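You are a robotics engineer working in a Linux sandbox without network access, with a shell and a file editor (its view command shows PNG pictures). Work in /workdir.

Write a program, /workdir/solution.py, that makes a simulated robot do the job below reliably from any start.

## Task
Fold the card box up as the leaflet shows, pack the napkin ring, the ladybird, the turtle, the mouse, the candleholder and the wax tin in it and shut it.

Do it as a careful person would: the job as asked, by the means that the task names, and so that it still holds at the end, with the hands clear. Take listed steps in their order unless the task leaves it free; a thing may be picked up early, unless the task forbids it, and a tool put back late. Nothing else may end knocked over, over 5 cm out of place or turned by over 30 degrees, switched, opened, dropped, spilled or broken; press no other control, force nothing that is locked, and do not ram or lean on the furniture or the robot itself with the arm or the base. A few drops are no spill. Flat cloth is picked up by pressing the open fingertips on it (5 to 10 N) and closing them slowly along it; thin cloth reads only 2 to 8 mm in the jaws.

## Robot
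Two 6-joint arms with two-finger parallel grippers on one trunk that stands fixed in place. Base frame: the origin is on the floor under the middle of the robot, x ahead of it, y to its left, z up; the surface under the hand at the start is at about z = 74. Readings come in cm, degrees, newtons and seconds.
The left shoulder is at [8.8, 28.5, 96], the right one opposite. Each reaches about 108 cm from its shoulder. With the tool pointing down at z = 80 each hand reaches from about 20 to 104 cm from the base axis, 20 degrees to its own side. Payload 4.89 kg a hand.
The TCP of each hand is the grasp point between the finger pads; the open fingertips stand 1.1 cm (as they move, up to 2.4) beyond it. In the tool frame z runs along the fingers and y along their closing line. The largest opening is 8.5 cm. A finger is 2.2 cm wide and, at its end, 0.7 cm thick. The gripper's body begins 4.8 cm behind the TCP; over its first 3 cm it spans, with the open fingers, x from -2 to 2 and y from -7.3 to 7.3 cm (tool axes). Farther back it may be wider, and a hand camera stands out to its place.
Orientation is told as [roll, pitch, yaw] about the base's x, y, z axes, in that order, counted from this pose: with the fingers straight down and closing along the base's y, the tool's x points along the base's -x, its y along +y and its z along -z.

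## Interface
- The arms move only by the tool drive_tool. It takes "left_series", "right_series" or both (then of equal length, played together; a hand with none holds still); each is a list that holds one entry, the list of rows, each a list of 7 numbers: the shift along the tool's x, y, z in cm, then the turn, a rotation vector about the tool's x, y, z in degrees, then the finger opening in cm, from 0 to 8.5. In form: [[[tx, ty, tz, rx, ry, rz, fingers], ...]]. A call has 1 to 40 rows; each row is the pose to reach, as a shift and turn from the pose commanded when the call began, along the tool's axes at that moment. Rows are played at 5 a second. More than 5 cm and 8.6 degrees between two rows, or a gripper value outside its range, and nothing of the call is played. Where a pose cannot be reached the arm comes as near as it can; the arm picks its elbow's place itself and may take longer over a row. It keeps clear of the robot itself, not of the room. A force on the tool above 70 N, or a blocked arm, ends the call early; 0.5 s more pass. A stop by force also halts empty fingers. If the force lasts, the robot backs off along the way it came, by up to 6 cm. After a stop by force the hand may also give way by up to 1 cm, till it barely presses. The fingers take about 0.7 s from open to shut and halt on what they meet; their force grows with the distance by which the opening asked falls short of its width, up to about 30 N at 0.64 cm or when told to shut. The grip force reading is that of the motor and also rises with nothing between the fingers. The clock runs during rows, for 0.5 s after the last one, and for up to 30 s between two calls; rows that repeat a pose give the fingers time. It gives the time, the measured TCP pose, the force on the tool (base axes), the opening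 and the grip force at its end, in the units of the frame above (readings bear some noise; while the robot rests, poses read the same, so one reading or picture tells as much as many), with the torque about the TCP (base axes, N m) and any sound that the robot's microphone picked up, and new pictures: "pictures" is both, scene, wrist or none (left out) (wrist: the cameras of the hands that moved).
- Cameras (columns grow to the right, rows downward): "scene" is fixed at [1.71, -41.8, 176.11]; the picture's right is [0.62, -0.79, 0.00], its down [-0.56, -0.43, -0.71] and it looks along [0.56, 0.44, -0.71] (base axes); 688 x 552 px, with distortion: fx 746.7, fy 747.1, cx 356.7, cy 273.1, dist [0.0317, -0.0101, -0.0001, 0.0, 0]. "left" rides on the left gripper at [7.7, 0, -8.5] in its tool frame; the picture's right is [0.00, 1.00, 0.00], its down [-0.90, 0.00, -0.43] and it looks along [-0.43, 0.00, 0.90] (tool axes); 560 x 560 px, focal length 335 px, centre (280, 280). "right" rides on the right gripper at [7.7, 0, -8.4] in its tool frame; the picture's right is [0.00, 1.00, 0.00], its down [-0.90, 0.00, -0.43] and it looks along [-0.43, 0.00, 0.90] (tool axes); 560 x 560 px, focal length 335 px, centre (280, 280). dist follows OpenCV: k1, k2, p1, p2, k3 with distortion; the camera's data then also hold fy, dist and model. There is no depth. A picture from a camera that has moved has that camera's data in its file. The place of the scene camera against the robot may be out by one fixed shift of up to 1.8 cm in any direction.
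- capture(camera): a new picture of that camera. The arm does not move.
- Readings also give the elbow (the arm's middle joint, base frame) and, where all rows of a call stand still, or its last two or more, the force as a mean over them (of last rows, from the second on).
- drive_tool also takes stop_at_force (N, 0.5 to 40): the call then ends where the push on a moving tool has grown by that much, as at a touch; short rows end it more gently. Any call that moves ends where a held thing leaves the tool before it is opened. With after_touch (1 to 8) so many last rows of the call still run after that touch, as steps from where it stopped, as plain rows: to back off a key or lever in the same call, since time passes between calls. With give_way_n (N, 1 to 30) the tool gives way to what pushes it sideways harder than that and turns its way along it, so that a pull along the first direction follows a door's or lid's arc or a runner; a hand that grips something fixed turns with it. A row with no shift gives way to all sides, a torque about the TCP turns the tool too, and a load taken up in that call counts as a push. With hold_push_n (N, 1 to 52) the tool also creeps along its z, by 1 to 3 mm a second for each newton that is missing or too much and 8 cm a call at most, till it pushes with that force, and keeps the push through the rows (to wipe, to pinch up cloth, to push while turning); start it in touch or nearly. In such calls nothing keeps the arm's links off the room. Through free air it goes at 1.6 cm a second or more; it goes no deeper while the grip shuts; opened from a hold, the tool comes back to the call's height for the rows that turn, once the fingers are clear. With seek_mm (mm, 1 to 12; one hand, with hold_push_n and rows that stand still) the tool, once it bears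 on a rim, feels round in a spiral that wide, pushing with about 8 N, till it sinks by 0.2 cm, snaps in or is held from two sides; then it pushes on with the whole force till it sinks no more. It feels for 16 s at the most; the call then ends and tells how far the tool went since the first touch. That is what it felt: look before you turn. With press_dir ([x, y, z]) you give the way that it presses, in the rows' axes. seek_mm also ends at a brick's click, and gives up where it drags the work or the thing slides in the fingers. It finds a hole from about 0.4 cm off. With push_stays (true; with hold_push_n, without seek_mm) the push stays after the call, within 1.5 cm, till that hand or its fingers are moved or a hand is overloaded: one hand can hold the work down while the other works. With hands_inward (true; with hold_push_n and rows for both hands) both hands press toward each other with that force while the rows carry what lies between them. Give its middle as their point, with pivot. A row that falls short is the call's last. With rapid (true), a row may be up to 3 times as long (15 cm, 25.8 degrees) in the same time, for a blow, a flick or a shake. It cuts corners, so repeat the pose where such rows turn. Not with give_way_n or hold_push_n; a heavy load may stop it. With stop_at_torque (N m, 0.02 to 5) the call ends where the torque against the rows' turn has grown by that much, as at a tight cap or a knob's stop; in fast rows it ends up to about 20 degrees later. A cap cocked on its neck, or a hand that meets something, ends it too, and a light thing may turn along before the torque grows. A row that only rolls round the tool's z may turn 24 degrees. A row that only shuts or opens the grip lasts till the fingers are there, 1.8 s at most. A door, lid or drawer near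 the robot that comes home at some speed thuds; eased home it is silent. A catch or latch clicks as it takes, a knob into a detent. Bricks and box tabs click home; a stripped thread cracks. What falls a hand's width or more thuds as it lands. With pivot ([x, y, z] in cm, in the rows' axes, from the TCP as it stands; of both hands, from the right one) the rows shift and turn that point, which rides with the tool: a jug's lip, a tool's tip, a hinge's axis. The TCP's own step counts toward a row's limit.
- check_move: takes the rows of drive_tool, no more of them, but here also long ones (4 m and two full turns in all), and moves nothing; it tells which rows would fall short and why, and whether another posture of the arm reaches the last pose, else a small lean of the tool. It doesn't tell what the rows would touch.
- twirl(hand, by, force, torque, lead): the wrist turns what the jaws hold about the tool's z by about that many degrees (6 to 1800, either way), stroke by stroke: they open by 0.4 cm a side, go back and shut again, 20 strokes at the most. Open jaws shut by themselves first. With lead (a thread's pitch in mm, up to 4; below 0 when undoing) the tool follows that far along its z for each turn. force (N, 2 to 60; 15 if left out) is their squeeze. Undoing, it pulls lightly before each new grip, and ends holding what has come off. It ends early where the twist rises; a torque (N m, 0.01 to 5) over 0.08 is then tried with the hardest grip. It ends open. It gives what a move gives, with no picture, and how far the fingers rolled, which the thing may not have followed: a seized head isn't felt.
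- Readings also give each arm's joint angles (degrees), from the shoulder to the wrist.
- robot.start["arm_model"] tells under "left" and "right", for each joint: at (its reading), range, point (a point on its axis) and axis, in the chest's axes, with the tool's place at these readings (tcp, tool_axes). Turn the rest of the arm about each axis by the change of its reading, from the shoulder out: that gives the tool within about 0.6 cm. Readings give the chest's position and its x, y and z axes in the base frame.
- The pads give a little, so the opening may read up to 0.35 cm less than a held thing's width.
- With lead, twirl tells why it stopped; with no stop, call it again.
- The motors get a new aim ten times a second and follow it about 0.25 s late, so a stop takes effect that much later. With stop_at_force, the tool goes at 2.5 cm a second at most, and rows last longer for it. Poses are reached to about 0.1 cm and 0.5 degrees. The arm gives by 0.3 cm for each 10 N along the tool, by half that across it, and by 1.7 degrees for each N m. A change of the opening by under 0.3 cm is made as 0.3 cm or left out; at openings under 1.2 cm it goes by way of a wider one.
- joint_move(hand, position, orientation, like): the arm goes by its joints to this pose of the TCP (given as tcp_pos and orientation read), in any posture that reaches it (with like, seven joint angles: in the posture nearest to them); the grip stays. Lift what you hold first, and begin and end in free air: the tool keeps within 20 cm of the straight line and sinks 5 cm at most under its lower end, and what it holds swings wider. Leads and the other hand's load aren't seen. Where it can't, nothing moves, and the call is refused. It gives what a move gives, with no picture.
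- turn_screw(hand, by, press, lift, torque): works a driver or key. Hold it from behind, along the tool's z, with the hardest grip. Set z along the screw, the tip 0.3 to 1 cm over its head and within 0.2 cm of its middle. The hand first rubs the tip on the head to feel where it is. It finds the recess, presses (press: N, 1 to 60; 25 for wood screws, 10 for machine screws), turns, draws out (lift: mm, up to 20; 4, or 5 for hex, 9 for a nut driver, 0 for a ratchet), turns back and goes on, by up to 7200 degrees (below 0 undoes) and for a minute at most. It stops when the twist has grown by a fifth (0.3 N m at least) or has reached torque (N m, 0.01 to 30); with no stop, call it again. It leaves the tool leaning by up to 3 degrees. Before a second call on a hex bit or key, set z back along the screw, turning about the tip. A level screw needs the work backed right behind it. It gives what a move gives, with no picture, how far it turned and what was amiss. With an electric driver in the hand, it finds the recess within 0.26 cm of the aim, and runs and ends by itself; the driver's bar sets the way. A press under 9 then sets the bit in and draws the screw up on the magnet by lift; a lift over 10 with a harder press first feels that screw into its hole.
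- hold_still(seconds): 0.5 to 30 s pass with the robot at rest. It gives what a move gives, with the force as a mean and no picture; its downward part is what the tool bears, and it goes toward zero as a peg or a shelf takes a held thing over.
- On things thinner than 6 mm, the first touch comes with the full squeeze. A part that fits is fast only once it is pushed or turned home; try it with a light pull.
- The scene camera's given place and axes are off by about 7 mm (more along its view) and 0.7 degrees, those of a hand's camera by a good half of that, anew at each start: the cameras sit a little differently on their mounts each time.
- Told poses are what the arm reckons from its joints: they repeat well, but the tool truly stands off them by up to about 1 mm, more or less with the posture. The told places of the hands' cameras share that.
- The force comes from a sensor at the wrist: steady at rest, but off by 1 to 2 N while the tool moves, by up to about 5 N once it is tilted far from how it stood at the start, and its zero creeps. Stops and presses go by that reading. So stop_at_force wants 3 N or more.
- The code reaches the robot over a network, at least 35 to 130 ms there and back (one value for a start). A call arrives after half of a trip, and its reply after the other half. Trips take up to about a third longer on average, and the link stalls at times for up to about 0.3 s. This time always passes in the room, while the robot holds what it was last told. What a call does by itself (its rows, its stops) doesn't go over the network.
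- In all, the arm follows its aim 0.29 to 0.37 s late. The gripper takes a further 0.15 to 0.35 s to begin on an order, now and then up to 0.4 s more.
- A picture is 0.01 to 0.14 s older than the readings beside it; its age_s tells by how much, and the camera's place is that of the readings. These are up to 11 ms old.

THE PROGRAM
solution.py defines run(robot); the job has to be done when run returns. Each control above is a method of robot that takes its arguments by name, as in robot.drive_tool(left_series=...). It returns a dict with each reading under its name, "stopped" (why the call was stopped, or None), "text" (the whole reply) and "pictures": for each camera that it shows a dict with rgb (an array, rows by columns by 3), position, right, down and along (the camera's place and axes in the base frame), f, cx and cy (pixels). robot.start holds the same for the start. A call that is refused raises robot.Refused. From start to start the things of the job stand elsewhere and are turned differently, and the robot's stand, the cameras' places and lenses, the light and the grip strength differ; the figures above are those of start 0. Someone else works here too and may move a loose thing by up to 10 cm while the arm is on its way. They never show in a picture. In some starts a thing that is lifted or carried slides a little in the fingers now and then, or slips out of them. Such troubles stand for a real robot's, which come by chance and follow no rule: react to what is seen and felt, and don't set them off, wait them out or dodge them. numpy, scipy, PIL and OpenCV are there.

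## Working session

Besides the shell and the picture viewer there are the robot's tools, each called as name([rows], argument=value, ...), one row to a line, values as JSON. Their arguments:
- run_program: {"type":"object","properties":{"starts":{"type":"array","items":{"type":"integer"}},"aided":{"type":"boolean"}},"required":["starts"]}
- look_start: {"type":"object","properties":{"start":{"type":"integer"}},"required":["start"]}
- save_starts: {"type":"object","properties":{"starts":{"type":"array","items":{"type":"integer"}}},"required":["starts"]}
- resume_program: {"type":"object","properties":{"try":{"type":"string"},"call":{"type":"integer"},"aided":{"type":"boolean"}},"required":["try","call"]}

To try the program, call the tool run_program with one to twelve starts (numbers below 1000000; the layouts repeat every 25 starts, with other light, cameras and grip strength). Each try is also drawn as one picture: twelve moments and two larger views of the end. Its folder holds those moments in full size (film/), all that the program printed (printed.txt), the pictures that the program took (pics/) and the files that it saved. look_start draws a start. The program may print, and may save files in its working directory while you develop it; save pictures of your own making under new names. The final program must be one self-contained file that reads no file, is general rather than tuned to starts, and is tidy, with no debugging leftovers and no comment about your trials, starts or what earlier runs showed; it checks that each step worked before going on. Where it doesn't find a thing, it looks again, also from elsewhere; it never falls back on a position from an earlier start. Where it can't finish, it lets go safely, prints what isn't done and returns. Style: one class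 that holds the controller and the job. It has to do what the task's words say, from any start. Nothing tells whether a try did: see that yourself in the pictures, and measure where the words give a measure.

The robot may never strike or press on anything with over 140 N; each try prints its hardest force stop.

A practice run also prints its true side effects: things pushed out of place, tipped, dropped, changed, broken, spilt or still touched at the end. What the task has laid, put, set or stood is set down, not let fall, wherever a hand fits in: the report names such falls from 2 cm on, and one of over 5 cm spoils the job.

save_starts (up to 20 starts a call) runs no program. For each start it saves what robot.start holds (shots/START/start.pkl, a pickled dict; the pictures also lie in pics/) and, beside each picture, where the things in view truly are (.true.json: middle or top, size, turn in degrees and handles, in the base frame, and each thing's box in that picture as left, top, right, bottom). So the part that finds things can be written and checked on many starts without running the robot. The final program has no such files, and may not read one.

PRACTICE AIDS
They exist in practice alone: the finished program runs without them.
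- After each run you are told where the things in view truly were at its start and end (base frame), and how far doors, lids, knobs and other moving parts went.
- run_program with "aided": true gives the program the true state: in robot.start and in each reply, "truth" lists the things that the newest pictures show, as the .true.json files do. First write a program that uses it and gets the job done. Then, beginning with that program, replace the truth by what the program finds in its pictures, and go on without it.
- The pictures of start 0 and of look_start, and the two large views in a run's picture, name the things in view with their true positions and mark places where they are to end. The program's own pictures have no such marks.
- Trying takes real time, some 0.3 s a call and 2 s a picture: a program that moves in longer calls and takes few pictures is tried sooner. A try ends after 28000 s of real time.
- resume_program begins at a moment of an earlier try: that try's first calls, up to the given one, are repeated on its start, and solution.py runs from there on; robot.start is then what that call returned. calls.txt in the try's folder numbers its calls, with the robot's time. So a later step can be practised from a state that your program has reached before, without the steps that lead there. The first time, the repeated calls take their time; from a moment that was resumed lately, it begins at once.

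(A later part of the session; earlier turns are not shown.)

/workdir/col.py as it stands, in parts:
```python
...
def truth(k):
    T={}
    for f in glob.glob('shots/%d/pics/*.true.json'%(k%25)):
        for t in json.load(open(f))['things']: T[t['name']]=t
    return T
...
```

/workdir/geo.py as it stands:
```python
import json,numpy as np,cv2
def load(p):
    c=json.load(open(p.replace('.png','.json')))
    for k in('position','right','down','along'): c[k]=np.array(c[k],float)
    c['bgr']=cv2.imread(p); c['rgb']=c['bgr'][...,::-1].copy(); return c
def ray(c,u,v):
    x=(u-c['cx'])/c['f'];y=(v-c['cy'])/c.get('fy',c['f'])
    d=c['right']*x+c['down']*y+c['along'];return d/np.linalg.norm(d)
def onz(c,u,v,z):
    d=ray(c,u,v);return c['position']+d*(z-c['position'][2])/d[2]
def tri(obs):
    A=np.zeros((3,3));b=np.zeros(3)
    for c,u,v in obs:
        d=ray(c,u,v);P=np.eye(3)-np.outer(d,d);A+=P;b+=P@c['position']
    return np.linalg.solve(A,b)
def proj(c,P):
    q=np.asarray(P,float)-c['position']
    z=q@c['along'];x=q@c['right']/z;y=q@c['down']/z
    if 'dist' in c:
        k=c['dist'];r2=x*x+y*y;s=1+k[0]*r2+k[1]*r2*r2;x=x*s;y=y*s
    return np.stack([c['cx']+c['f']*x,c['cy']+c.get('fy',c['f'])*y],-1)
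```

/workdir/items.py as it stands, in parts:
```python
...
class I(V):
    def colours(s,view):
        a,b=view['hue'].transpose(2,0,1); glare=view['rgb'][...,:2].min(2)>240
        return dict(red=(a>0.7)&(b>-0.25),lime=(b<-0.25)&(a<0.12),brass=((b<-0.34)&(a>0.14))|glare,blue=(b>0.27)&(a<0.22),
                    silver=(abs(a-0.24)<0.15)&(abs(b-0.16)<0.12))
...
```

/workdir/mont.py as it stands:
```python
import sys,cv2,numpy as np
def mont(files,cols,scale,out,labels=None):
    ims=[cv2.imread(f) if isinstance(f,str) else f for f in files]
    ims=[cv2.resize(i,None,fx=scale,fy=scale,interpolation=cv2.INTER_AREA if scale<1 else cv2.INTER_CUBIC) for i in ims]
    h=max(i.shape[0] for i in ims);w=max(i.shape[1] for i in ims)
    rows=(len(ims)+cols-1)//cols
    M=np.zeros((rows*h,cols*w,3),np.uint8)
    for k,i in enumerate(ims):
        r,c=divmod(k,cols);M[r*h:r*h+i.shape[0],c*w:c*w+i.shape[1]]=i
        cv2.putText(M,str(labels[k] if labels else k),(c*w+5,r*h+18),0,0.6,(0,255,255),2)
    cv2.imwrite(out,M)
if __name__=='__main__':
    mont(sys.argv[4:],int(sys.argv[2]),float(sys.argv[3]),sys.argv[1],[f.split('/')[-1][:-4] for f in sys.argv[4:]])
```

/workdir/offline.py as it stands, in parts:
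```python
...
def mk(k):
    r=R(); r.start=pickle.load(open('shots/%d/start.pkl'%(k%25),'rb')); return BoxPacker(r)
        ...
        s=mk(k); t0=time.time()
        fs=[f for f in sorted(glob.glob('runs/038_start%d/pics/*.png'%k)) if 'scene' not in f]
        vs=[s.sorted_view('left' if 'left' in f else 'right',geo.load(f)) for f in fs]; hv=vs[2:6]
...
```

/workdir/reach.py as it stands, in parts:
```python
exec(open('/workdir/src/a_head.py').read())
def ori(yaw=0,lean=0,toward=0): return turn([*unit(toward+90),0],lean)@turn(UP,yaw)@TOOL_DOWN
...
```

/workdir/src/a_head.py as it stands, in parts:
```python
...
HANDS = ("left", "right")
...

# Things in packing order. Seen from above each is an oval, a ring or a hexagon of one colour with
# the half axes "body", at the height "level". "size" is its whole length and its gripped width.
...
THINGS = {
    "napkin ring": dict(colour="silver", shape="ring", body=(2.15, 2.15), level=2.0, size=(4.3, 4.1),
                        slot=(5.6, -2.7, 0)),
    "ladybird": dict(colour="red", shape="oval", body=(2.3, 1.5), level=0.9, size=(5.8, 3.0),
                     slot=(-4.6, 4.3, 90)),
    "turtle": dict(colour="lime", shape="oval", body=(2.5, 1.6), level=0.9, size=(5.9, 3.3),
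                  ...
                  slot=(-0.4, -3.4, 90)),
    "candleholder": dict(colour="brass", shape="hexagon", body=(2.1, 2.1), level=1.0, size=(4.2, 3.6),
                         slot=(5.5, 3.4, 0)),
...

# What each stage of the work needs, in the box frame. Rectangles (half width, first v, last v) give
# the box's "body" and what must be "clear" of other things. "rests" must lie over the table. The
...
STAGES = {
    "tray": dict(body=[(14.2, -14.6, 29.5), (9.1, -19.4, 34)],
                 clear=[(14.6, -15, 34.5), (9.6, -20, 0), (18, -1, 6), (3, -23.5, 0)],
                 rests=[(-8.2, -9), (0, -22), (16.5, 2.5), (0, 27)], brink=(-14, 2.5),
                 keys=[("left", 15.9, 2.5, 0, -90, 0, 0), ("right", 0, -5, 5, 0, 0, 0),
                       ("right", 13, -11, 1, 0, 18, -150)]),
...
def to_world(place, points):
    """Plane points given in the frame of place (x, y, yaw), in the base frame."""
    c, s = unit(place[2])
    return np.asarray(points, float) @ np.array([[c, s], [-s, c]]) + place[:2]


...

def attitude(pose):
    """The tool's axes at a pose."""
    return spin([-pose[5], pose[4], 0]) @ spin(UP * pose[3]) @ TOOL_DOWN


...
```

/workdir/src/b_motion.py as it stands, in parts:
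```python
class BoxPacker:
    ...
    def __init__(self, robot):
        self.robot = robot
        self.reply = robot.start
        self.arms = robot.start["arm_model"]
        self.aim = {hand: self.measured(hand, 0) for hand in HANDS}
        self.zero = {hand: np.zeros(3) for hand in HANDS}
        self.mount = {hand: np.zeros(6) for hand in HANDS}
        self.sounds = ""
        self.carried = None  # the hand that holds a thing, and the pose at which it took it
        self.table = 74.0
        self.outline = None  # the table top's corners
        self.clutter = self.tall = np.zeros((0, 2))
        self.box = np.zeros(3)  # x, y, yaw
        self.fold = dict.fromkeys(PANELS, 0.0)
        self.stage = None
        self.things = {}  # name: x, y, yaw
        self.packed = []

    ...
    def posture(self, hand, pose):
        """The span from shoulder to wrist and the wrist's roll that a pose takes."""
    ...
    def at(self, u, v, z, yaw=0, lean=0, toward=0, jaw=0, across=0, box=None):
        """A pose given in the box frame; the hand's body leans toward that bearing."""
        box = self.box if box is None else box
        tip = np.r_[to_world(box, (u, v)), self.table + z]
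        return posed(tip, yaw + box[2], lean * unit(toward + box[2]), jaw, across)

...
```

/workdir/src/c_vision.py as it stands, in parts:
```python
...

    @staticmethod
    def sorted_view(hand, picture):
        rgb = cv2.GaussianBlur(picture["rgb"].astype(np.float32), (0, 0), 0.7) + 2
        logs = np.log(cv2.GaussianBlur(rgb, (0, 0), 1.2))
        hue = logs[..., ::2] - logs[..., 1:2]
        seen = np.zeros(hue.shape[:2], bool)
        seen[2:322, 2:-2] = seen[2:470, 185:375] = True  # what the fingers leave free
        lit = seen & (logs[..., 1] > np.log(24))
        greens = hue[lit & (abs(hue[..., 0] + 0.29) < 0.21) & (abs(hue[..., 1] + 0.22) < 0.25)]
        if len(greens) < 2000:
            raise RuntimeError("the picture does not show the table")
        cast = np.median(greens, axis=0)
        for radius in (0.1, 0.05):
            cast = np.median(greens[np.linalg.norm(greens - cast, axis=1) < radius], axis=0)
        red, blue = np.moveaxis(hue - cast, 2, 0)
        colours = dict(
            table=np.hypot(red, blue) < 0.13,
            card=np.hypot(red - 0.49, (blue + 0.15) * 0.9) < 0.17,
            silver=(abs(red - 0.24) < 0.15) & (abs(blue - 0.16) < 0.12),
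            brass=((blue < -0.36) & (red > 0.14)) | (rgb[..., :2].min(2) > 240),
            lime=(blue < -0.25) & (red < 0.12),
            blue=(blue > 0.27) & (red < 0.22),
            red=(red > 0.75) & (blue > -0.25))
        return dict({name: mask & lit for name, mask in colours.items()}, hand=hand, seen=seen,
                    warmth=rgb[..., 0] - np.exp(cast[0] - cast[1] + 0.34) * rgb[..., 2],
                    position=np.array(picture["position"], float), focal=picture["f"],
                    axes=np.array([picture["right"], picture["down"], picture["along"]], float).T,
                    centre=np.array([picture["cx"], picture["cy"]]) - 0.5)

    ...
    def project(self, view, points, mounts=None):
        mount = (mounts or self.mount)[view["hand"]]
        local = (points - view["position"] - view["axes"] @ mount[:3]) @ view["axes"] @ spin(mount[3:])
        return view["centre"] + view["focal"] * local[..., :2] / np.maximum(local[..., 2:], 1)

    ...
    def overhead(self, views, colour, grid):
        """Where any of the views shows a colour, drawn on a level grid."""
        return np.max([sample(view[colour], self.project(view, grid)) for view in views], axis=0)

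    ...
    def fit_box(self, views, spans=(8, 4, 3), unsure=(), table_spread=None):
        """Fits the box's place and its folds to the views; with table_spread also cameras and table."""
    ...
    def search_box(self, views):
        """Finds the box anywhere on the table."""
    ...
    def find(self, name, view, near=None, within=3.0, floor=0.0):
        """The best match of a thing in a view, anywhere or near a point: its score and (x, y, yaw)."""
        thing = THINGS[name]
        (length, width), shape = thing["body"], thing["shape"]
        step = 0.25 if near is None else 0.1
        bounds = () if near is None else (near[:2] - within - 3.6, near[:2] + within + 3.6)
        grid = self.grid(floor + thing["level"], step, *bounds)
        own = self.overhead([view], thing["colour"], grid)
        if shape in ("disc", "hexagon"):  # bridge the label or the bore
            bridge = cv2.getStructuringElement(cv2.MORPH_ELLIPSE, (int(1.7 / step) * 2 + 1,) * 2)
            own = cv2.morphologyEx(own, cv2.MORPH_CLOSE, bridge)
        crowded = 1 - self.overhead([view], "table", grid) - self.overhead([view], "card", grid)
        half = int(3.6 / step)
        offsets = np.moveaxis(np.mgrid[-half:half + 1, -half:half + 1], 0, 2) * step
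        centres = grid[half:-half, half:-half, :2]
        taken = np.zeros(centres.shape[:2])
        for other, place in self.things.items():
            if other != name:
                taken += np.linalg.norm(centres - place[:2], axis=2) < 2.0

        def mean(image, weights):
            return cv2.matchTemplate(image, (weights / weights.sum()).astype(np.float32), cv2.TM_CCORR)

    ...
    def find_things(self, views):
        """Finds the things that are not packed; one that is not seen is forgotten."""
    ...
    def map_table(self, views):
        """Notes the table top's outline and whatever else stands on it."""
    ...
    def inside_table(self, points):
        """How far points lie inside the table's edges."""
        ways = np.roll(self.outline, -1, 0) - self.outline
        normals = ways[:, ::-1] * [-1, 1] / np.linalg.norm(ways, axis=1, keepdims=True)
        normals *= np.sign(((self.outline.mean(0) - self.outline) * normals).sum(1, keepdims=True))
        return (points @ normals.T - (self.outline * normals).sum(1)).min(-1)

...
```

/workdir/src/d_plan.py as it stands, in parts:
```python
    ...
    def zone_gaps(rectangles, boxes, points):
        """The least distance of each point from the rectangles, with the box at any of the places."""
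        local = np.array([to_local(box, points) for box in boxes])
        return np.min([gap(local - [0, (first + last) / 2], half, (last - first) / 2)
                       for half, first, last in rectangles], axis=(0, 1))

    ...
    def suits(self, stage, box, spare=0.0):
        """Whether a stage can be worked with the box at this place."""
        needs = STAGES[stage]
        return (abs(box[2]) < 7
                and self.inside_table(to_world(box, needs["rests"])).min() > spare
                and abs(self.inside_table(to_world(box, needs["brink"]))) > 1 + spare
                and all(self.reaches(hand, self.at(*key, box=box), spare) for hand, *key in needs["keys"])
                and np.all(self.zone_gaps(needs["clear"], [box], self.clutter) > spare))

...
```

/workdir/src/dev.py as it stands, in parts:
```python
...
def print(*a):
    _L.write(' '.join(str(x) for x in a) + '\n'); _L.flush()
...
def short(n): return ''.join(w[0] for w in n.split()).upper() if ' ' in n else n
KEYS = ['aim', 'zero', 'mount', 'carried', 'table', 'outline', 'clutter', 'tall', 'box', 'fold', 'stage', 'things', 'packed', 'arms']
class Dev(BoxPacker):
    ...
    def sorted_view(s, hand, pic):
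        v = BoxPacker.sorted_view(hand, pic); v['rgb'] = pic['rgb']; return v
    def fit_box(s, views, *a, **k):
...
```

View /workdir/v/a.png

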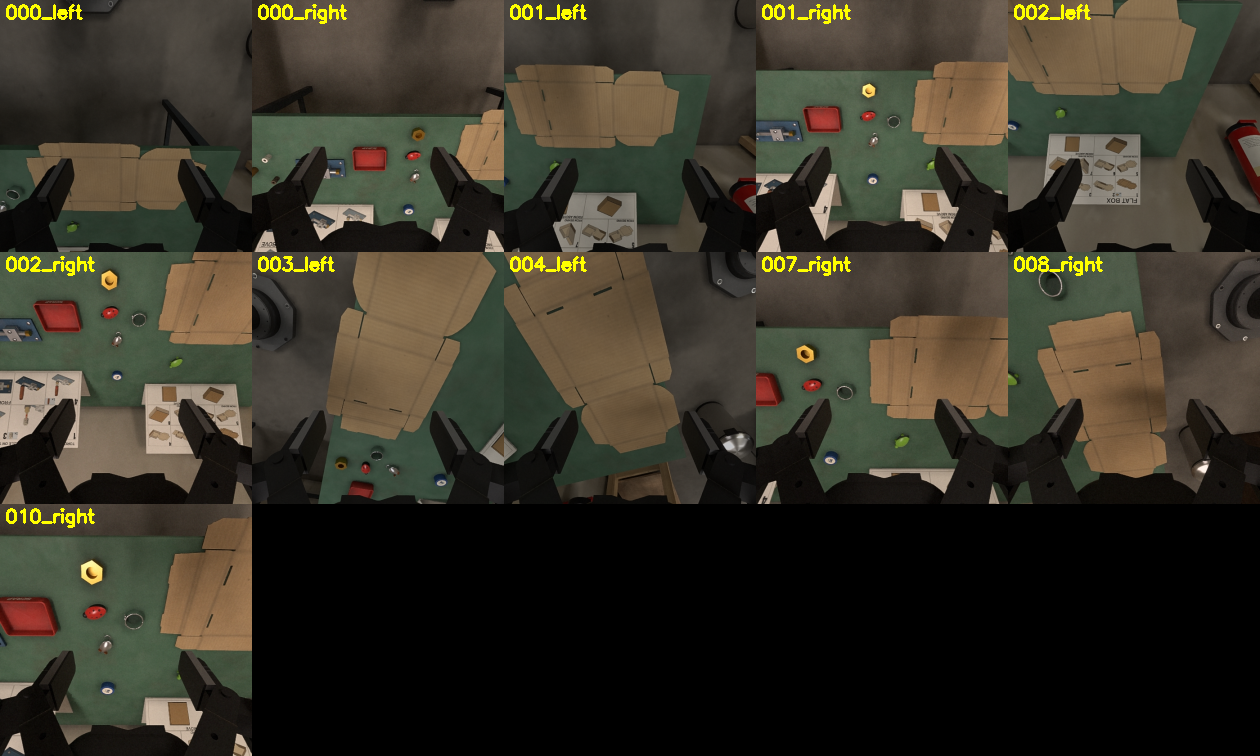

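```bash
cd /workdir && python3 - <<'E'
import re
p='src/c_vision.py'; s=open(p).read()
s=s.replace('''    @staticmethod
    def sorted_view(hand, picture):''','''    def sorted_view(self, hand, picture):''')
s=s.replace('''        if len(greens) < 2000:
            raise RuntimeError("the picture does not show the table")
        cast = np.median(greens, axis=0)
        for radius in (0.1, 0.05):
            cast = np.median(greens[np.linalg.norm(greens - cast, axis=1) < radius], axis=0)
''','''        if len(greens) > 8000:
            for radius in (0.3, 0.1, 0.05):
                self.cast[hand] = np.median(greens[np.linalg.norm(greens - self.cast[hand], axis=1) < radius], axis=0)
        cast = self.cast[hand]
''')
open(p,'w').write(s)
p='src/b_motion.py'; s=open(p).read()
s=s.replace('''        self.sounds = ""
        self.carried''','''        self.cast = dict.fromkeys(HANDS, (-0.29, -0.22))  # the table's green as each camera shows it
        self.sounds = ""
        self.carried''')
open(p,'w').write(s)
p='src/dev.py'; s=open(p).read()
s=s.replace("BoxPacker.sorted_view(hand, pic)","BoxPacker.sorted_view(s, hand, pic)").replace("KEYS = ['aim',","KEYS = ['cast', 'aim',")
open(p,'w').write(s)
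E
cat > off2.py <<'E'
from offline import *
import mont
ims=[]
for k in (0,1,2,4,5,6,9,11,12,16,20,22):
    s=mk(k)
    fs=[f for f in sorted(glob.glob('runs/038_start%d/pics/*.png'%k)) if 'scene' not in f][2:]
    pics=[geo.load(f) for f in fs]
    vs=[s.sorted_view('left' if 'left' in f else 'right',p) for f,p in zip(fs,pics)]; hv=vs[:4]
    s.search_box(hv); s.fit_box(hv,(14,8,4,3),table_spread=2.0); s.table=74; s.fit_box(vs,table_spread=0.01)
    T=col.truth(k); out='%2d '%k
    for n in THINGS:
        r=[s.find(n,v) for v in hv]
        if n not in T: out+=' | %s ? %s'%(n[:4],[(round(float(a),2),p[:2].round()) for a,p in r if a>0.3]); continue
        ok=[a for a,p in r if np.linalg.norm(p[:2]-T[n]['centre'][:2])<2]; bad=[a for a,p in r if np.linalg.norm(p[:2]-T[n]['centre'][:2])>=2]
        out+=' | %s %.2f/%.2f'%(n[:4],max(ok,default=0),max(bad,default=0))
        if max(ok,default=0)<0.6:
            for v,p in zip(hv,pics):
                q=s.project(v,np.array(T[n]['centre'])).astype(int)
                if 20<q[0]<540 and 20<q[1]<440 and v['seen'][q[1],q[0]]:
                    c=p['bgr'][q[1]-20:q[1]+20,q[0]-20:q[0]+20]; m=v[THINGS[n]['colour']][q[1]-20:q[1]+20,q[0]-20:q[0]+20]
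                    ims.append(np.hstack([c,np.dstack([m*255]*3).astype(np.uint8)]))
    print(out)
mont.mont(ims,4,4,'v/a.png')
E
python3 off2.py
```

```text
 0  | napk 0.80/0.07 | lady 0.89/0.42 | turt 0.89/0.00 | mous 0.80/0.67 | cand 0.94/0.34 | wax  0.89/0.35
 1  | napk 0.91/0.00 | lady 0.90/0.24 | turt 0.82/0.00 | mous 0.75/0.53 | cand 0.72/0.00 | wax  0.83/0.00
 2  | napk 0.01/0.02 | lady 0.87/0.00 | turt 0.77/0.00 | mous 0.87/0.00 | cand 0.61/0.00 | wax  0.77/0.00
 4  | napk 0.43/0.00 | lady 0.91/0.37 | turt 0.92/0.00 | mous 0.88/0.45 | cand 0.71/0.00 | wax  0.61/0.00
 5  | napk 0.85/0.07 | lady 0.91/0.00 | turt 0.68/0.00 | mous 0.84/0.49 | cand 0.88/0.00 | wax  0.82/0.12
 6  | napk 0.82/0.00 | lady 0.92/0.00 | turt 0.88/0.00 | mous 0.81/0.48 | cand ? [(0.83, array([ 88., -20.])), (0.78, array([ 88., -20.]))] | wax  0.42/0.35
 9  | napk 0.85/0.09 | lady 0.92/0.39 | turt 0.88/0.00 | mous 0.88/0.00 | cand 0.60/0.00 | wax  0.53/0.33
11  | napk 0.83/0.00 | lady 0.93/0.00 | turt 0.78/0.00 | mous 0.88/0.46 | cand 0.67/0.00 | wax  0.75/0.00
12  | napk 0.84/0.00 | lady 0.93/0.00 | turt 0.70/0.00 | mous 0.71/0.46 | cand 0.86/0.00 | wax  0.50/0.00
16  | napk 0.81/0.04 | lady 0.93/0.00 | turt 0.91/0.00 | mous 0.87/0.00 | cand 0.72/0.00 | wax  0.84/0.00
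20  | napk 0.86/0.00 | lady 0.92/0.00 | turt 0.87/0.00 | mous 0.77/0.46 | cand 0.62/0.00 | wax  0.52/0.04
22  | napk 0.86/0.05 | lady 0.91/0.00 | turt 0.92/0.28 | mous 0.77/0.45 | cand 0.88/0.00 | wax  0.92/0.34
```

View /workdir/v/a.png

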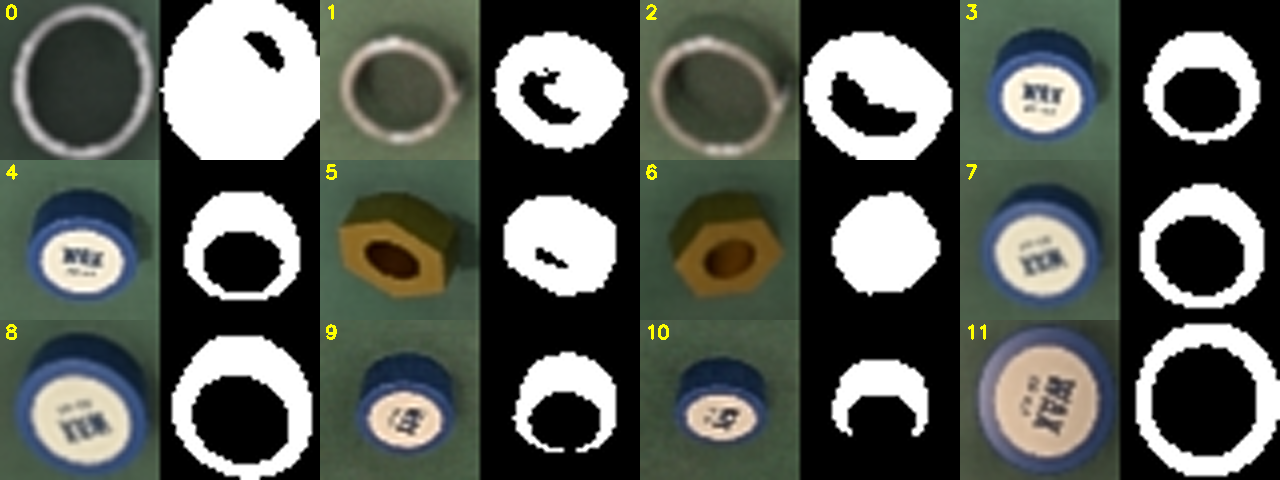

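```bash
cd /workdir && python3 - <<'E'
import col,numpy as np
S={}
for k in range(25):
    for n,t in col.truth(k).items():
        if 'size' in t: S.setdefault(n,set()).add(tuple(t['size']))
for n in ("napkin ring","ladybird","turtle","mouse","candleholder","wax tin"): print(n,S[n])
p='src/a_head.py'; s=open(p).read()
a=s.index('# Things in packing order'); b=s.index('# What each stage')
s=s[:a]+'''# Things in packing order. Seen from above each is a shape of one colour with the half axes "body",
# between the heights "levels". "size" is its whole length and its gripped width. "slot" is its
# place in the box: u, v and the yaw of its long axis.
THINGS = {
    "napkin ring": dict(colour="polished", shape="ring", body=(2.15, 2.15), levels=[2.0], size=(4.3, 4.1),
                        slot=(5.6, -2.7, 0)),
    "ladybird": dict(colour="red", shape="oval", body=(2.3, 1.5), levels=[0.9], size=(5.8, 3.0),
                     slot=(-4.6, 4.3, 90)),
    "turtle": dict(colour="lime", shape="oval", body=(2.5, 1.6), levels=[0.9], size=(5.9, 3.3),
                   slot=(0.9, 3.6, 90)),
    "mouse": dict(colour="silver", shape="oval", body=(2.25, 1.45), levels=[1.0], size=(5.9, 3.1),
                  slot=(-0.4, -3.4, 90)),
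    "candleholder": dict(colour="brass", shape="hexagon", body=(2.1, 2.1), levels=[0.1, 1.9], size=(4.2, 3.6),
                         slot=(5.5, 3.4, 0)),
    "wax tin": dict(colour="blue", shape="disc", body=(2.2, 2.2), levels=[0.1, 1.9], size=(4.4, 4.4),
                    slot=(-5.4, -2.7, 0)),
}

'''+s[b:]
s=s.replace('''def attitude(pose):''','''def filled(mask):
    """A mask with each of its patches grown to its convex hull."""
    result = np.zeros(mask.shape, np.uint8)
    for contour in cv2.findContours(mask.astype(np.uint8), cv2.RETR_EXTERNAL, cv2.CHAIN_APPROX_SIMPLE)[0]:
        cv2.fillConvexPoly(result, cv2.convexHull(contour), 1)
    return result > 0


def attitude(pose):''')
open(p,'w').write(s)
p='src/c_vision.py'; s=open(p).read()
s=s.replace('''            brass=((blue < -0.36) & (red > 0.14)) | (rgb[..., :2].min(2) > 240),
            lime=(blue < -0.25) & (red < 0.12),
            blue=(blue > 0.27) & (red < 0.22),
            red=(red > 0.75) & (blue > -0.25))
''','''            brass=filled(((blue < -0.36) & (red > 0.14) | (rgb[..., :2].min(2) > 240)) & lit),
            lime=(blue < -0.25) & (red < 0.12),
            blue=filled((blue > 0.27) & (red < 0.22) & lit),
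            red=(red > 0.75) & (blue > -0.25))
        colours["polished"] = colours["silver"] & (rgb[..., 2] > 1.1 * cv2.blur(rgb[..., 2], (15, 15)))
''')
a=s.index('        grid = self.grid(floor + thing["level"]'); b=s.index('        half = int(3.6 / step)')
s=s[:a]+'''        grids = [self.grid(floor + level, step, *bounds) for level in thing["levels"]]
        own = np.min([self.overhead([view], thing["colour"], grid) for grid in grids], axis=0)
        crowded = 1 - np.max([self.overhead([view], "table", grid) + self.overhead([view], "card", grid)
                              for grid in grids], axis=0)
'''+s[b:]
s=s.replace("centres = grid[half:-half, half:-half, :2]","centres = grids[0][half:-half, half:-half, :2]")
open(p,'w').write(s)
E
python3 off2.py
```

```text
napkin ring {(4.0, 4.2, 2.0)}
ladybird {(5.3, 3.0, 1.9)}
turtle {(5.7, 3.3, 1.9)}
mouse {(5.8, 3.1, 2.1)}
candleholder {(3.6, 4.2, 2.0)}
wax tin {(4.4, 4.4, 1.9)}
 0  | napk 0.69/0.10 | lady 0.89/0.42 | turt 0.89/0.00 | mous 0.80/0.67 | cand 0.93/0.34 | wax  0.93/0.37
 1  | napk 0.79/0.00 | lady 0.90/0.24 | turt 0.82/0.00 | mous 0.75/0.53 | cand 0.92/0.00 | wax  0.95/0.00
 2  | napk 0.80/0.15 | lady 0.87/0.00 | turt 0.77/0.00 | mous 0.87/0.00 | cand 0.80/0.31 | wax  0.94/0.00
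 4  | napk 0.85/0.00 | lady 0.91/0.37 | turt 0.92/0.00 | mous 0.88/0.45 | cand 0.75/0.00 | wax  0.94/0.00
 5  | napk 0.73/0.05 | lady 0.91/0.00 | turt 0.68/0.00 | mous 0.84/0.49 | cand 0.92/0.00 | wax  0.95/0.00
 6  | napk 0.80/0.00 | lady 0.92/0.00 | turt 0.88/0.00 | mous 0.81/0.48 | cand ? [(0.87, array([ 88., -20.])), (0.89, array([ 88., -20.]))] | wax  0.93/0.00
 9  | napk 0.71/0.04 | lady 0.92/0.39 | turt 0.88/0.00 | mous 0.88/0.00 | cand 0.86/0.00 | wax  0.95/0.00
11  | napk 0.74/0.00 | lady 0.93/0.00 | turt 0.78/0.00 | mous 0.88/0.46 | cand 0.86/0.00 | wax  0.95/0.00
12  | napk 0.68/0.00 | lady 0.93/0.00 | turt 0.70/0.00 | mous 0.71/0.46 | cand 0.93/0.00 | wax  0.92/0.00
16  | napk 0.75/0.00 | lady 0.93/0.00 | turt 0.91/0.00 | mous 0.87/0.00 | cand 0.94/0.00 | wax  0.95/0.00
20  | napk 0.75/0.00 | lady 0.92/0.00 | turt 0.87/0.00 | mous 0.77/0.46 | cand 0.86/0.00 | wax  0.93/0.00
22  | napk 0.65/0.04 | lady 0.91/0.00 | turt 0.92/0.28 | mous 0.77/0.45 | cand 0.91/0.00 | wax  0.94/0.37Traceback (most recent call last):
  File "/workdir/off2.py", line 23, in <module>
    mont.mont(ims,4,4,'v/a.png')
    ~~~~~~~~~^^^^^^^^^^^^^^^^^^^
  File "/workdir/mont.py", line 5, in mont
    h=max(i.shape[0] for i in ims);w=max(i.shape[1] for i in ims)
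ValueError: max() iterable argument is empty
```

```bash
cd /workdir && sed -i 's/vs=\[s.sorted_view(.left. if .left. in f else .right.,geo.load(f)) for f in fs\]; hv=vs\[2:6\]/vs=[None,None]+[s.sorted_view("left" if "left" in f else "right",geo.load(f)) for f in fs[2:]]; hv=vs[2:6]/' offline.py && python3 offline.py && ./mk dev 1 ""
```

```text
0 [-0.04 -0.01  0.2 ] z73.93 edge 59.0 [0.3, 0.2, 0.4, 0.1, 0.0, 0.1] False [69.7 23.   0. ] 17 {'napkin ring'} [69.7 12.   0. ] 5s
     ladybird [99.   -4.25 15.  ] ('right', array([ 15.  , -23.18,  -6.21,   5.3 ]), 3.0)
1 [0.22 0.03 0.11] z74.14 edge 59.5 [0.1, 0.5, 0.5, 0.8, 0.4, 0.4] False [70.2 10.   0. ] 16 set() [70.2 10.   0. ] 5s
2 [ 0.07  0.13 -0.42] z73.91 edge 59.0 [0.1, 0.4, 0.2, 0.3, 0.2, 0.1] False [69.7 19.   0. ] 11 set() [69.7 11.   0. ] 5s
     candleholder [98.25 -5.   15.  ] ('right', array([ 15.  , -20.28,  -5.44,   5.9 ]), 3.6)
     turtle [ 94.5  -19.75  45.  ] ('right', array([45.  , -2.12, -2.12,  5.6 ]), 3.3)
4 [0.06 0.13 0.22] z74.07 edge 59.5 [0.1, 0.2, 0.2, 0.4, 0.2, 0.2] False [70.2 10.   0. ] 17 set() [70.2 10.   0. ] 5s
     mouse [ 97.75 -21.75  60.  ] ('right', array([ 60.  ,  -6.  , -10.39,   5.4 ]), 3.1)
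5 [-0.11  0.08  0.11] z73.95 edge 59.0 [0.3, 0.3, 0.2, 0.1, 0.1, 0.1] False [69.7 18.   0. ] 13 set() [69.7 10.   0. ] 5s
     ladybird [ 89.75  -2.   165.  ] ('right', array([-15.  ,  -5.8 ,   1.55,   5.3 ]), 3.0)
     napkin ring [ 92.75 -10.     0.  ] ('right', array([ 0. , -6. , -0. ,  6.4]), 4.1)
     turtle [97.    0.75 90.  ] ('right', array([-120.  ,  -15.  ,  -25.98,    6.41]), 4.1)
6 [ 0.17  0.04 -0.45] z74.07 edge 59.5 [0.1, 0.4, 0.2, 0.3, 'candleholder', 0.2] False [70.2 10.   0. ] 18 set() [70.2 10.   0. ] 5s
     wax tin [ 97.25 -23.5    0.  ] ('right', array([ 0. , -6. , -0. ,  6.7]), 4.4)
9 [-0.04  0.06 -0.34] z74.00 edge 59.0 [0.1, 0.3, 0.2, 0.0, 0.2, 0.2] False [69.7 23.   0. ] 26 set() [69.7 15.   0. ] 5s
     candleholder [96. -4. 30.] ('right', array([ 30.  , -15.59,  -9.  ,   5.9 ]), 3.6)
11 [-0.11 -0.02 -0.16] z74.10 edge 64.0 [0.2, 0.3, 0.2, 0.3, 0.1, 0.1] False [74.7 10.   0. ] 12 set() [74.7  9.   0. ] 5s
     ladybird [101.75 -22.25 165.  ] ('right', array([-15.  , -20.28,   5.44,   5.3 ]), 3.0)
     turtle [ 99.75 -31.     0.  ] ('right', array([ 0. , -9. , -0. ,  5.6]), 3.3)
12 [-0.13  0.05  0.34] z74.28 edge 69.0 [0.2, 0.4, 0.1, 0.7, 0.1, 0.3] Traceback (most recent call last):
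  File "/workdir/offline.py", line 25, in <module>
    g=s.choose_station('tray'); r=s.plan_route('tray',g)
  File "<string>", line 691, in choose_station
RuntimeError: there is no room to work on the box
```

View /workdir/v/a.png

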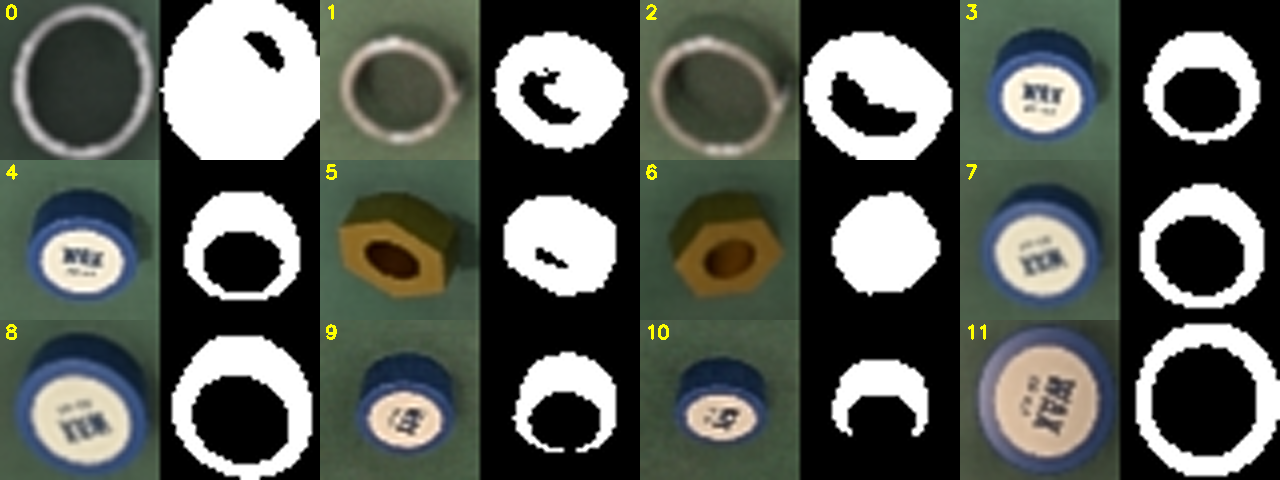

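```bash
cd /workdir && cat > off3.py <<'E'
from offline import *
k=12
s=mk(k)
fs=[f for f in sorted(glob.glob('runs/038_start%d/pics/*.png'%k)) if 'scene' not in f][2:]
vs=[s.sorted_view('left' if 'left' in f else 'right',geo.load(f)) for f in fs]; hv=vs[:4]
s.search_box(hv); s.fit_box(hv,(14,8,4,3),table_spread=2.0); s.table=74; s.fit_box(vs,table_spread=0.01)
s.find_things(hv); s.map_table(hv); print(s.box, s.outline)
for st,needs in STAGES.items():
  for x in (77,78.3,79.7):
    for y in (4,10,16,22):
        box=np.array([x,y,0.])
        print(st,x,y,s.inside_table(to_world(box,needs['rests'])),[round(s.posture(h,s.at(*key,box=box))[0],1) for h,*key in needs['keys']],s.zone_gaps(needs['clear'],[box],s.clutter).min().round(1))
E
python3 off3.py
```

```text
[80.27  9.15 -0.66] [[124.5  51.5]
 [ 69.   51.5]
 [ 69.  -57. ]
 [104.5 -70. ]
 [108.  -70. ]
 [124.5 -38. ]]
tray 77 4 [-0.2  8.  24.5  8. ] [np.float64(83.0), np.float64(71.5), np.float64(72.2)] 14.5
tray 77 10 [-0.2  8.  24.5  8. ] [np.float64(80.9), np.float64(74.7), np.float64(74.7)] 20.5
tray 77 16 [-0.2  8.  24.5  8. ] [np.float64(79.2), np.float64(78.2), np.float64(77.5)] 22.0
tray 77 22 [-0.2  8.  24.5  2.5] [np.float64(77.8), np.float64(81.9), np.float64(80.6)] 22.0
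tray 78.3 4 [ 1.1  9.3 25.8  9.3] [np.float64(84.3), np.float64(72.7), np.float64(73.4)] 14.5
tray 78.3 10 [ 1.1  9.3 25.8  9.3] [np.float64(82.2), np.float64(75.8), np.float64(75.9)] 20.5
tray 78.3 16 [ 1.1  9.3 25.8  8.5] [np.float64(80.4), np.float64(79.2), np.float64(78.6)] 20.7
tray 78.3 22 [ 1.1  9.3 25.8  2.5] [np.float64(79.1), np.float64(82.9), np.float64(81.7)] 20.7
tray 79.7 4 [ 2.5 10.7 27.2 10.7] [np.float64(85.6), np.float64(73.9), np.float64(74.8)] 14.5
tray 79.7 10 [ 2.5 10.7 27.2 10.7] [np.float64(83.5), np.float64(77.0), np.float64(77.2)] 19.3
tray 79.7 16 [ 2.5 10.7 27.2  8.5] [np.float64(81.8), np.float64(80.4), np.float64(79.9)] 19.3
tray 79.7 22 [ 2.5 10.7 27.   2.5] [np.float64(80.4), np.float64(84.0), np.float64(82.9)] 19.3
lid 77 4 [-0.2  1.  23.5  8. ] [np.float64(76.0), np.float64(77.8), np.float64(78.4)] 23.0
lid 77 10 [-0.2  1.  18.   6. ] [np.float64(75.2), np.float64(81.4), np.float64(81.8)] 23.0
lid 77 16 [-0.2  1.  12.   0. ] [np.float64(74.8), np.float64(85.3), np.float64(85.5)] 23.0
lid 77 22 [-0.2  0.5  6.  -6. ] [np.float64(74.9), np.float64(89.5), np.float64(89.4)] 23.3
lid 78.3 4 [ 1.1  2.3 24.   9.3] [np.float64(77.3), np.float64(78.8), np.float64(79.5)] 21.7
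lid 78.3 10 [ 1.1  2.3 18.   6. ] [np.float64(76.5), np.float64(82.5), np.float64(82.8)] 21.7
lid 78.3 16 [ 1.1  2.3 12.   0. ] [np.float64(76.1), np.float64(86.3), np.float64(86.5)] 21.7
lid 78.3 22 [ 1.1  0.5  6.  -6. ] [np.float64(76.2), np.float64(90.4), np.float64(90.3)] 22.1
lid 79.7 4 [ 2.5  3.7 24.  10.7] [np.float64(78.7), np.float64(80.0), np.float64(80.7)] 20.3
lid 79.7 10 [ 2.5  3.7 18.   6. ] [np.float64(77.9), np.float64(83.6), np.float64(84.0)] 20.3
lid 79.7 16 [ 2.5  3.7 12.   0. ] [np.float64(77.6), np.float64(87.4), np.float64(87.6)] 20.3
lid 79.7 22 [ 2.5  0.5  6.  -6. ] [np.float64(77.6), np.float64(91.4), np.float64(91.4)] 20.7
```

```bash
cd /workdir && sed -i 's/self.reaches(hand, self.at(\*key, box=box), spare) for/self.reaches(hand, self.at(*key, box=box), spare - 0.7) for/' src/d_plan.py && python3 offline.py | tail -14 && ./mk dev 1 ""
```

```text
9 [-0.04  0.06 -0.34] z74.00 edge 59.0 [0.1, 0.3, 0.2, 0.0, 0.2, 0.2] False [69.7 23.   0. ] 26 set() [69.7 15.   0. ] 5s
     candleholder [96. -4. 30.] ('right', array([ 30.  , -15.59,  -9.  ,   5.9 ]), 3.6)
11 [-0.11 -0.02 -0.16] z74.10 edge 64.0 [0.2, 0.3, 0.2, 0.3, 0.1, 0.1] False [74.7 10.   0. ] 12 set() [74.7 10.   0. ] 5s
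     ladybird [101.75 -22.25 165.  ] ('right', array([-15.  , -20.28,   5.44,   5.3 ]), 3.0)
     turtle [ 99.75 -31.     0.  ] ('right', array([ 0. , -9. , -0. ,  5.6]), 3.3)
12 [-0.13  0.05  0.34] z74.28 edge 69.0 [0.2, 0.4, 0.1, 0.7, 0.1, 0.3] False [78.3 16.   0. ] 7 set() [79.7  3.   0. ] 5s
     turtle [103.    -0.75 135.  ] ('right', array([-150.  ,  -38.97,  -22.5 ,    8.06]), 5.8)
     wax tin [110.   -23.75   0.  ] ('right', array([-165.  ,  -43.47,  -11.65,    6.7 ]), 4.4)
16 [-0.05 -0.05 -0.41] z73.86 edge 59.0 [0.2, 0.4, 0.1, 0.3, 0.3, 0.0] False [69. 28.  0.] 27 {'turtle'} [69.7 11.   0. ] 5s
     napkin ring [96.75 -8.75  0.  ] ('right', array([  0. , -15. ,  -0. ,   6.4]), 4.1)
20 [-0.17  0.02  0.19] z74.18 edge 59.0 [0.1, 0.1, 0.3, 0.2, 0.1, 0.3] False [69.7 10.   0. ] 13 set() [69.7 10.   0. ] 5s
     candleholder [100.   -30.75  30.  ] ('right', array([-30.  , -10.39,   6.  ,   5.9 ]), 3.6)
     napkin ring [ 96.  -22.5   0. ] ('right', array([ 0. , -3. , -0. ,  6.4]), 4.1)
22 [0.01 0.06 0.11] z73.99 edge 59.0 [0.2, 0.3, 0.2, 0.1, 0.1, 0.1] False [69.7 22.   0. ] 17 set() [69.7 11.   0. ] 5s
1355 solution.py
```

View /workdir/v/a.png

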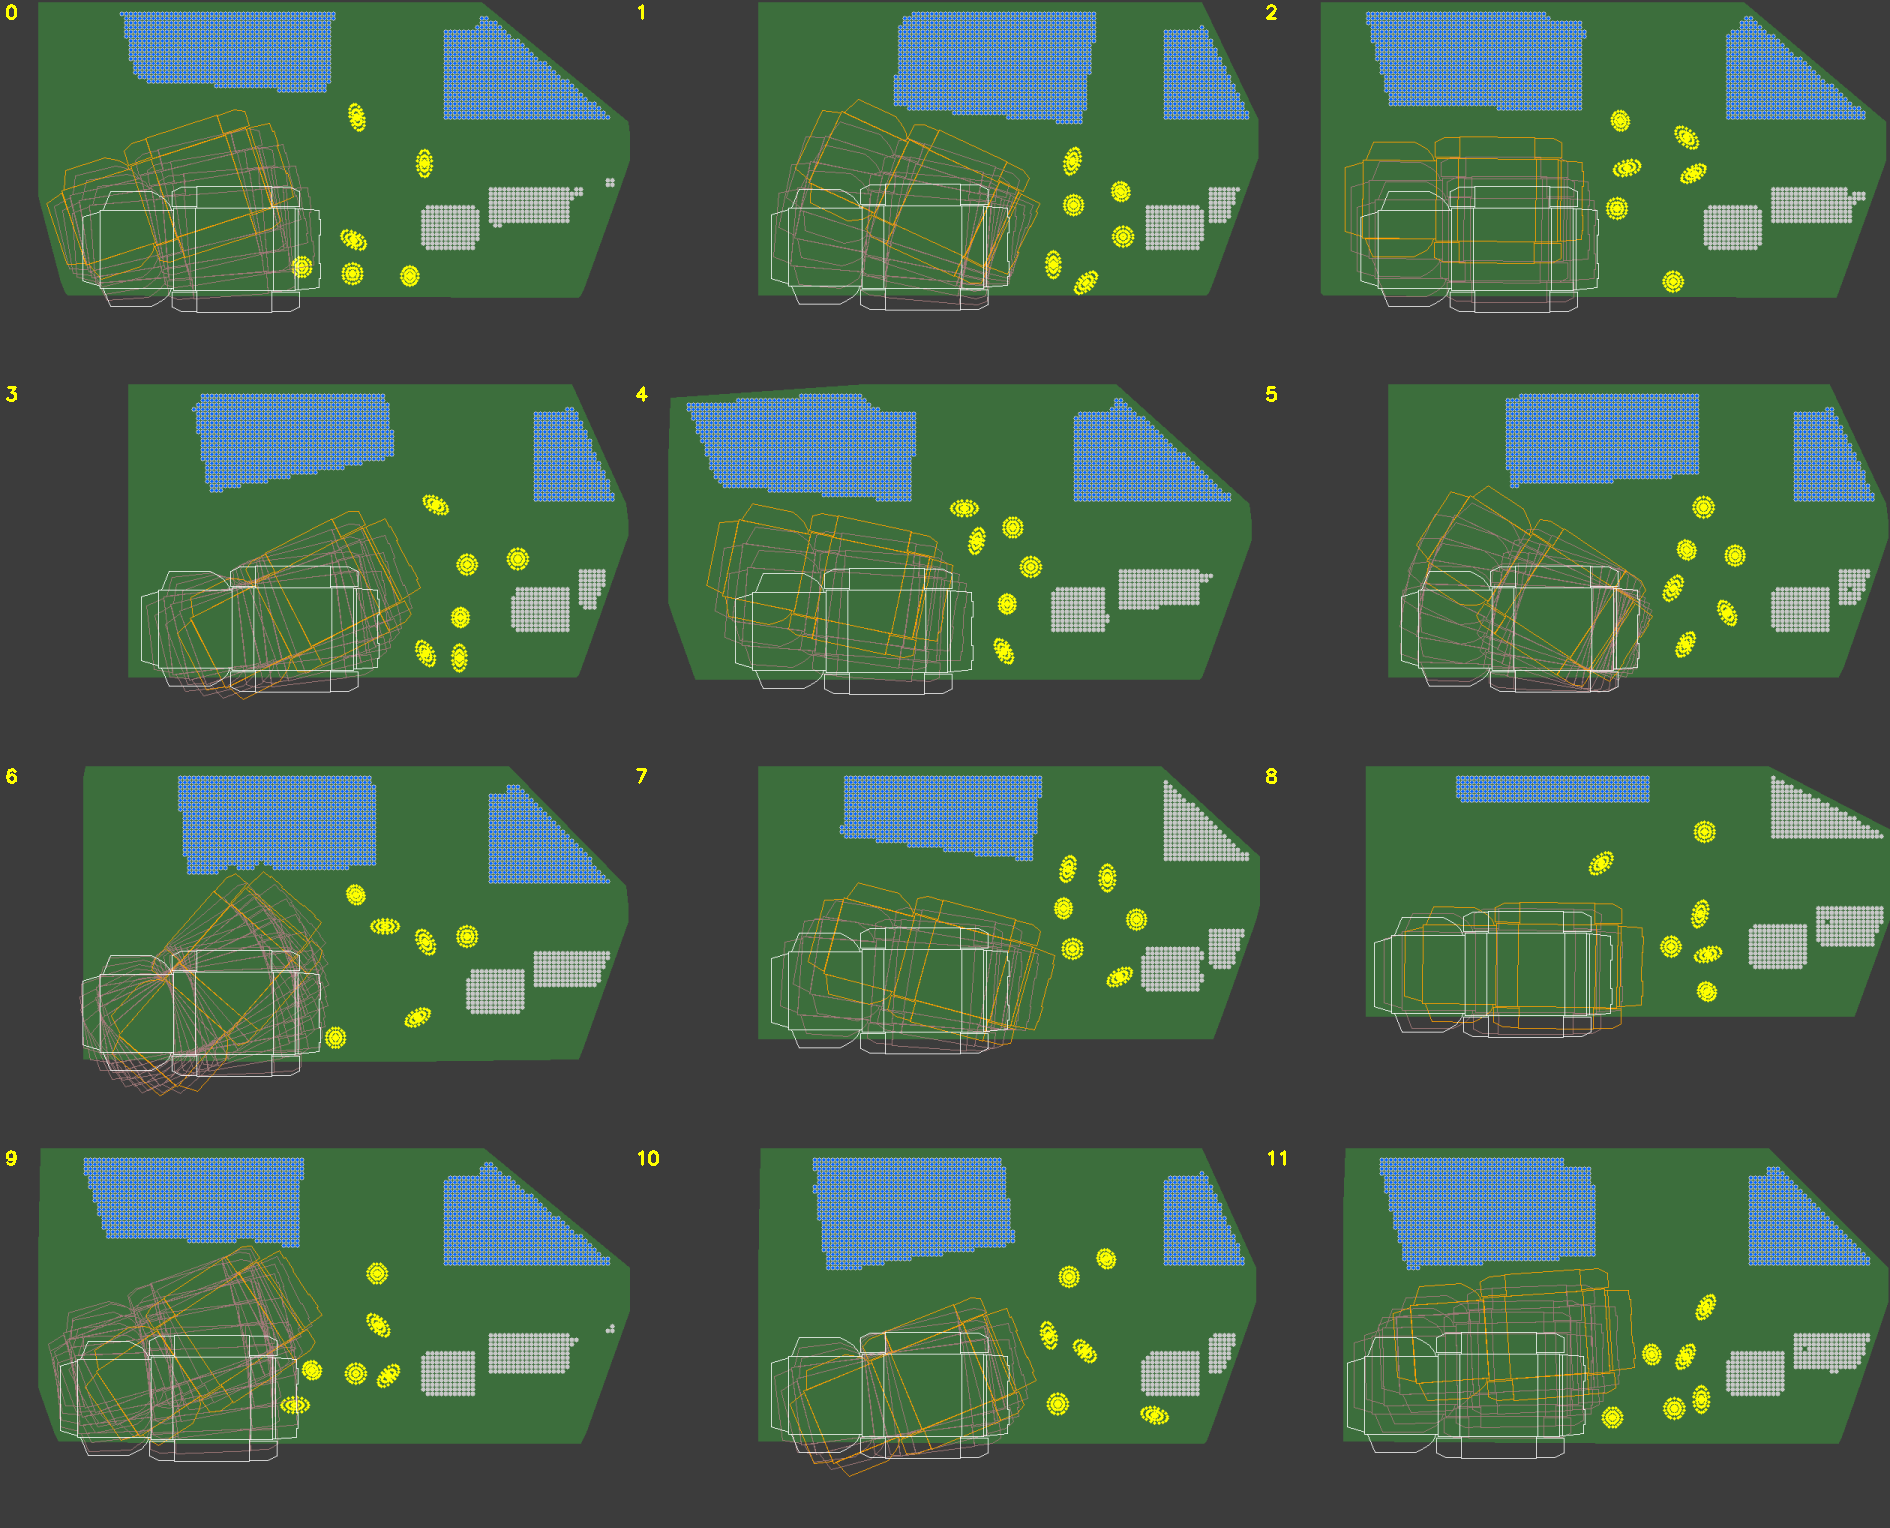

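run_program(starts=[3], aided=true)

```text
start 3: the program ran to its end; ended at 567 s after 290 calls; force stops 0; side effects: none; picture: runs/039_start3/film.png
truly, at the start (base frame, cm): card box middle [75.4, 12.0, 74.1], turned -6.0 degrees; napkin ring middle [67.6, -29.0, 75.0], turned 23.0 degrees; card box inside top [75.4, 12.2, 74.3], turned -6.0 degrees; ladybird middle [64.8, -10.8, 74.9], turned -47.0 degrees; turtle middle [84.8, -27.3, 74.9], turned -127.0 degrees; mouse middle [85.8, -11.8, 75.0], turned 107.0 degrees; candleholder middle [74.7, -22.2, 75.0], turned 144.0 degrees; wax tin middle [73.8, -13.3, 74.9], turned -23.0 degrees; card box left side middle [63.9, 13.1, 74.1], turned to 0.0 degrees (shut 90.0, open 0.0); card box left back ear middle [65.0, 24.1, 74.1], turned to 0.0 degrees (shut 90.0, open 0.0); card box left front ear middle [62.8, 1.9, 74.1], turned to -0.0 degrees (shut 90.0, open 0.0); card box left lid wing middle [67.0, 34.9, 74.1], turned to 0.0 degrees (shut 90.0, open 0.0); card box back wall middle [76.5, 23.0, 74.1], turned to -0.0 degrees (shut 90.0, open 0.0); card box lid middle [77.5, 33.5, 74.1], turned to 0.0 degrees (shut 90.0, open 0.0); card box front wall middle [74.3, 1.0, 74.1], turned to -0.0 degrees (shut 90.0, open 0.0); card box wall top middle [74.1, -1.7, 74.1], turned to -0.0 degrees (shut 90.0, open 0.0)
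truly, at the end (base frame, cm): card box middle [68.4, 12.7, 74.2], turned -4.0 degrees; napkin ring middle [67.6, -29.0, 75.0], turned 23.0 degrees; card box inside top [68.4, 12.9, 74.3], turned -4.0 degrees; ladybird middle [64.8, -10.8, 74.9], turned -47.0 degrees; turtle middle [84.8, -27.3, 74.9], turned -127.0 degrees; mouse middle [85.8, -11.8, 75.0], turned 107.0 degrees; candleholder middle [74.7, -22.2, 75.0], turned 144.0 degrees; wax tin middle [73.8, -13.3, 74.9], turned -23.0 degrees; card box left lid wing middle [59.5, 35.4, 74.2], turned to 0.1 degrees (shut 90.0, open 0.0); card box lid flap middle [70.8, 44.4, 74.2], turned to 0.5 degrees (shut 90.0, open 0.0); card box lid middle [70.1, 34.3, 74.1], turned to 0.0 degrees (shut 90.0, open 0.0); tray middle [74.0, -39.5, 75.2], turned -90.0 degrees; card box left back ear middle [62.6, 21.5, 76.6], turned to 89.7 degrees (shut 90.0, open 0.0); card box right lid wing middle [80.6, 33.8, 74.2], turned to 0.5 degrees (shut 90.0, open 0.0); card box back wall middle [69.2, 23.8, 74.2], turned to -0.0 degrees (shut 90.0, open 0.0); card box wall top middle [67.7, 4.4, 79.0], turned to 80.5 degrees (shut 90.0, open 0.0)
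truly, parts that move: card box left side turns from 90 (shut) to 0 (open) degrees: 0 at the start, 0 to 157.9 on the way, 89.9 at the end; card box left back ear turns from 90 (shut) to 0 (open) degrees: 0 at the start, -68.8 to 158.5 on the way, 89.7 at the end; card box left front ear turns from 90 (shut) to 0 (open) degrees: -0 at the start, -68.8 to 157 on the way, 89.6 at the end; card box left lid wing turns from 90 (shut) to 0 (open) degrees: 0 at the start, 0 to 7.8 on the way, 0.1 at the end; card box back wall turns from 90 (shut) to 0 (open) degrees: -0 at the start, -0.1 to 1.1 on the way, -0 at the end; card box lid turns from 90 (shut) to 0 (open) degrees: 0 at the start, -0.3 to 0.1 on the way, 0 at the end; card box front wall turns from 90 (shut) to 0 (open) degrees: -0 at the start, -0.1 to 90.6 on the way, 89.5 at the end; card box wall top turns from 90 (shut) to 0 (open) degrees: -0 at the start, -0 to 97.3 on the way, 80.5 at the end
```

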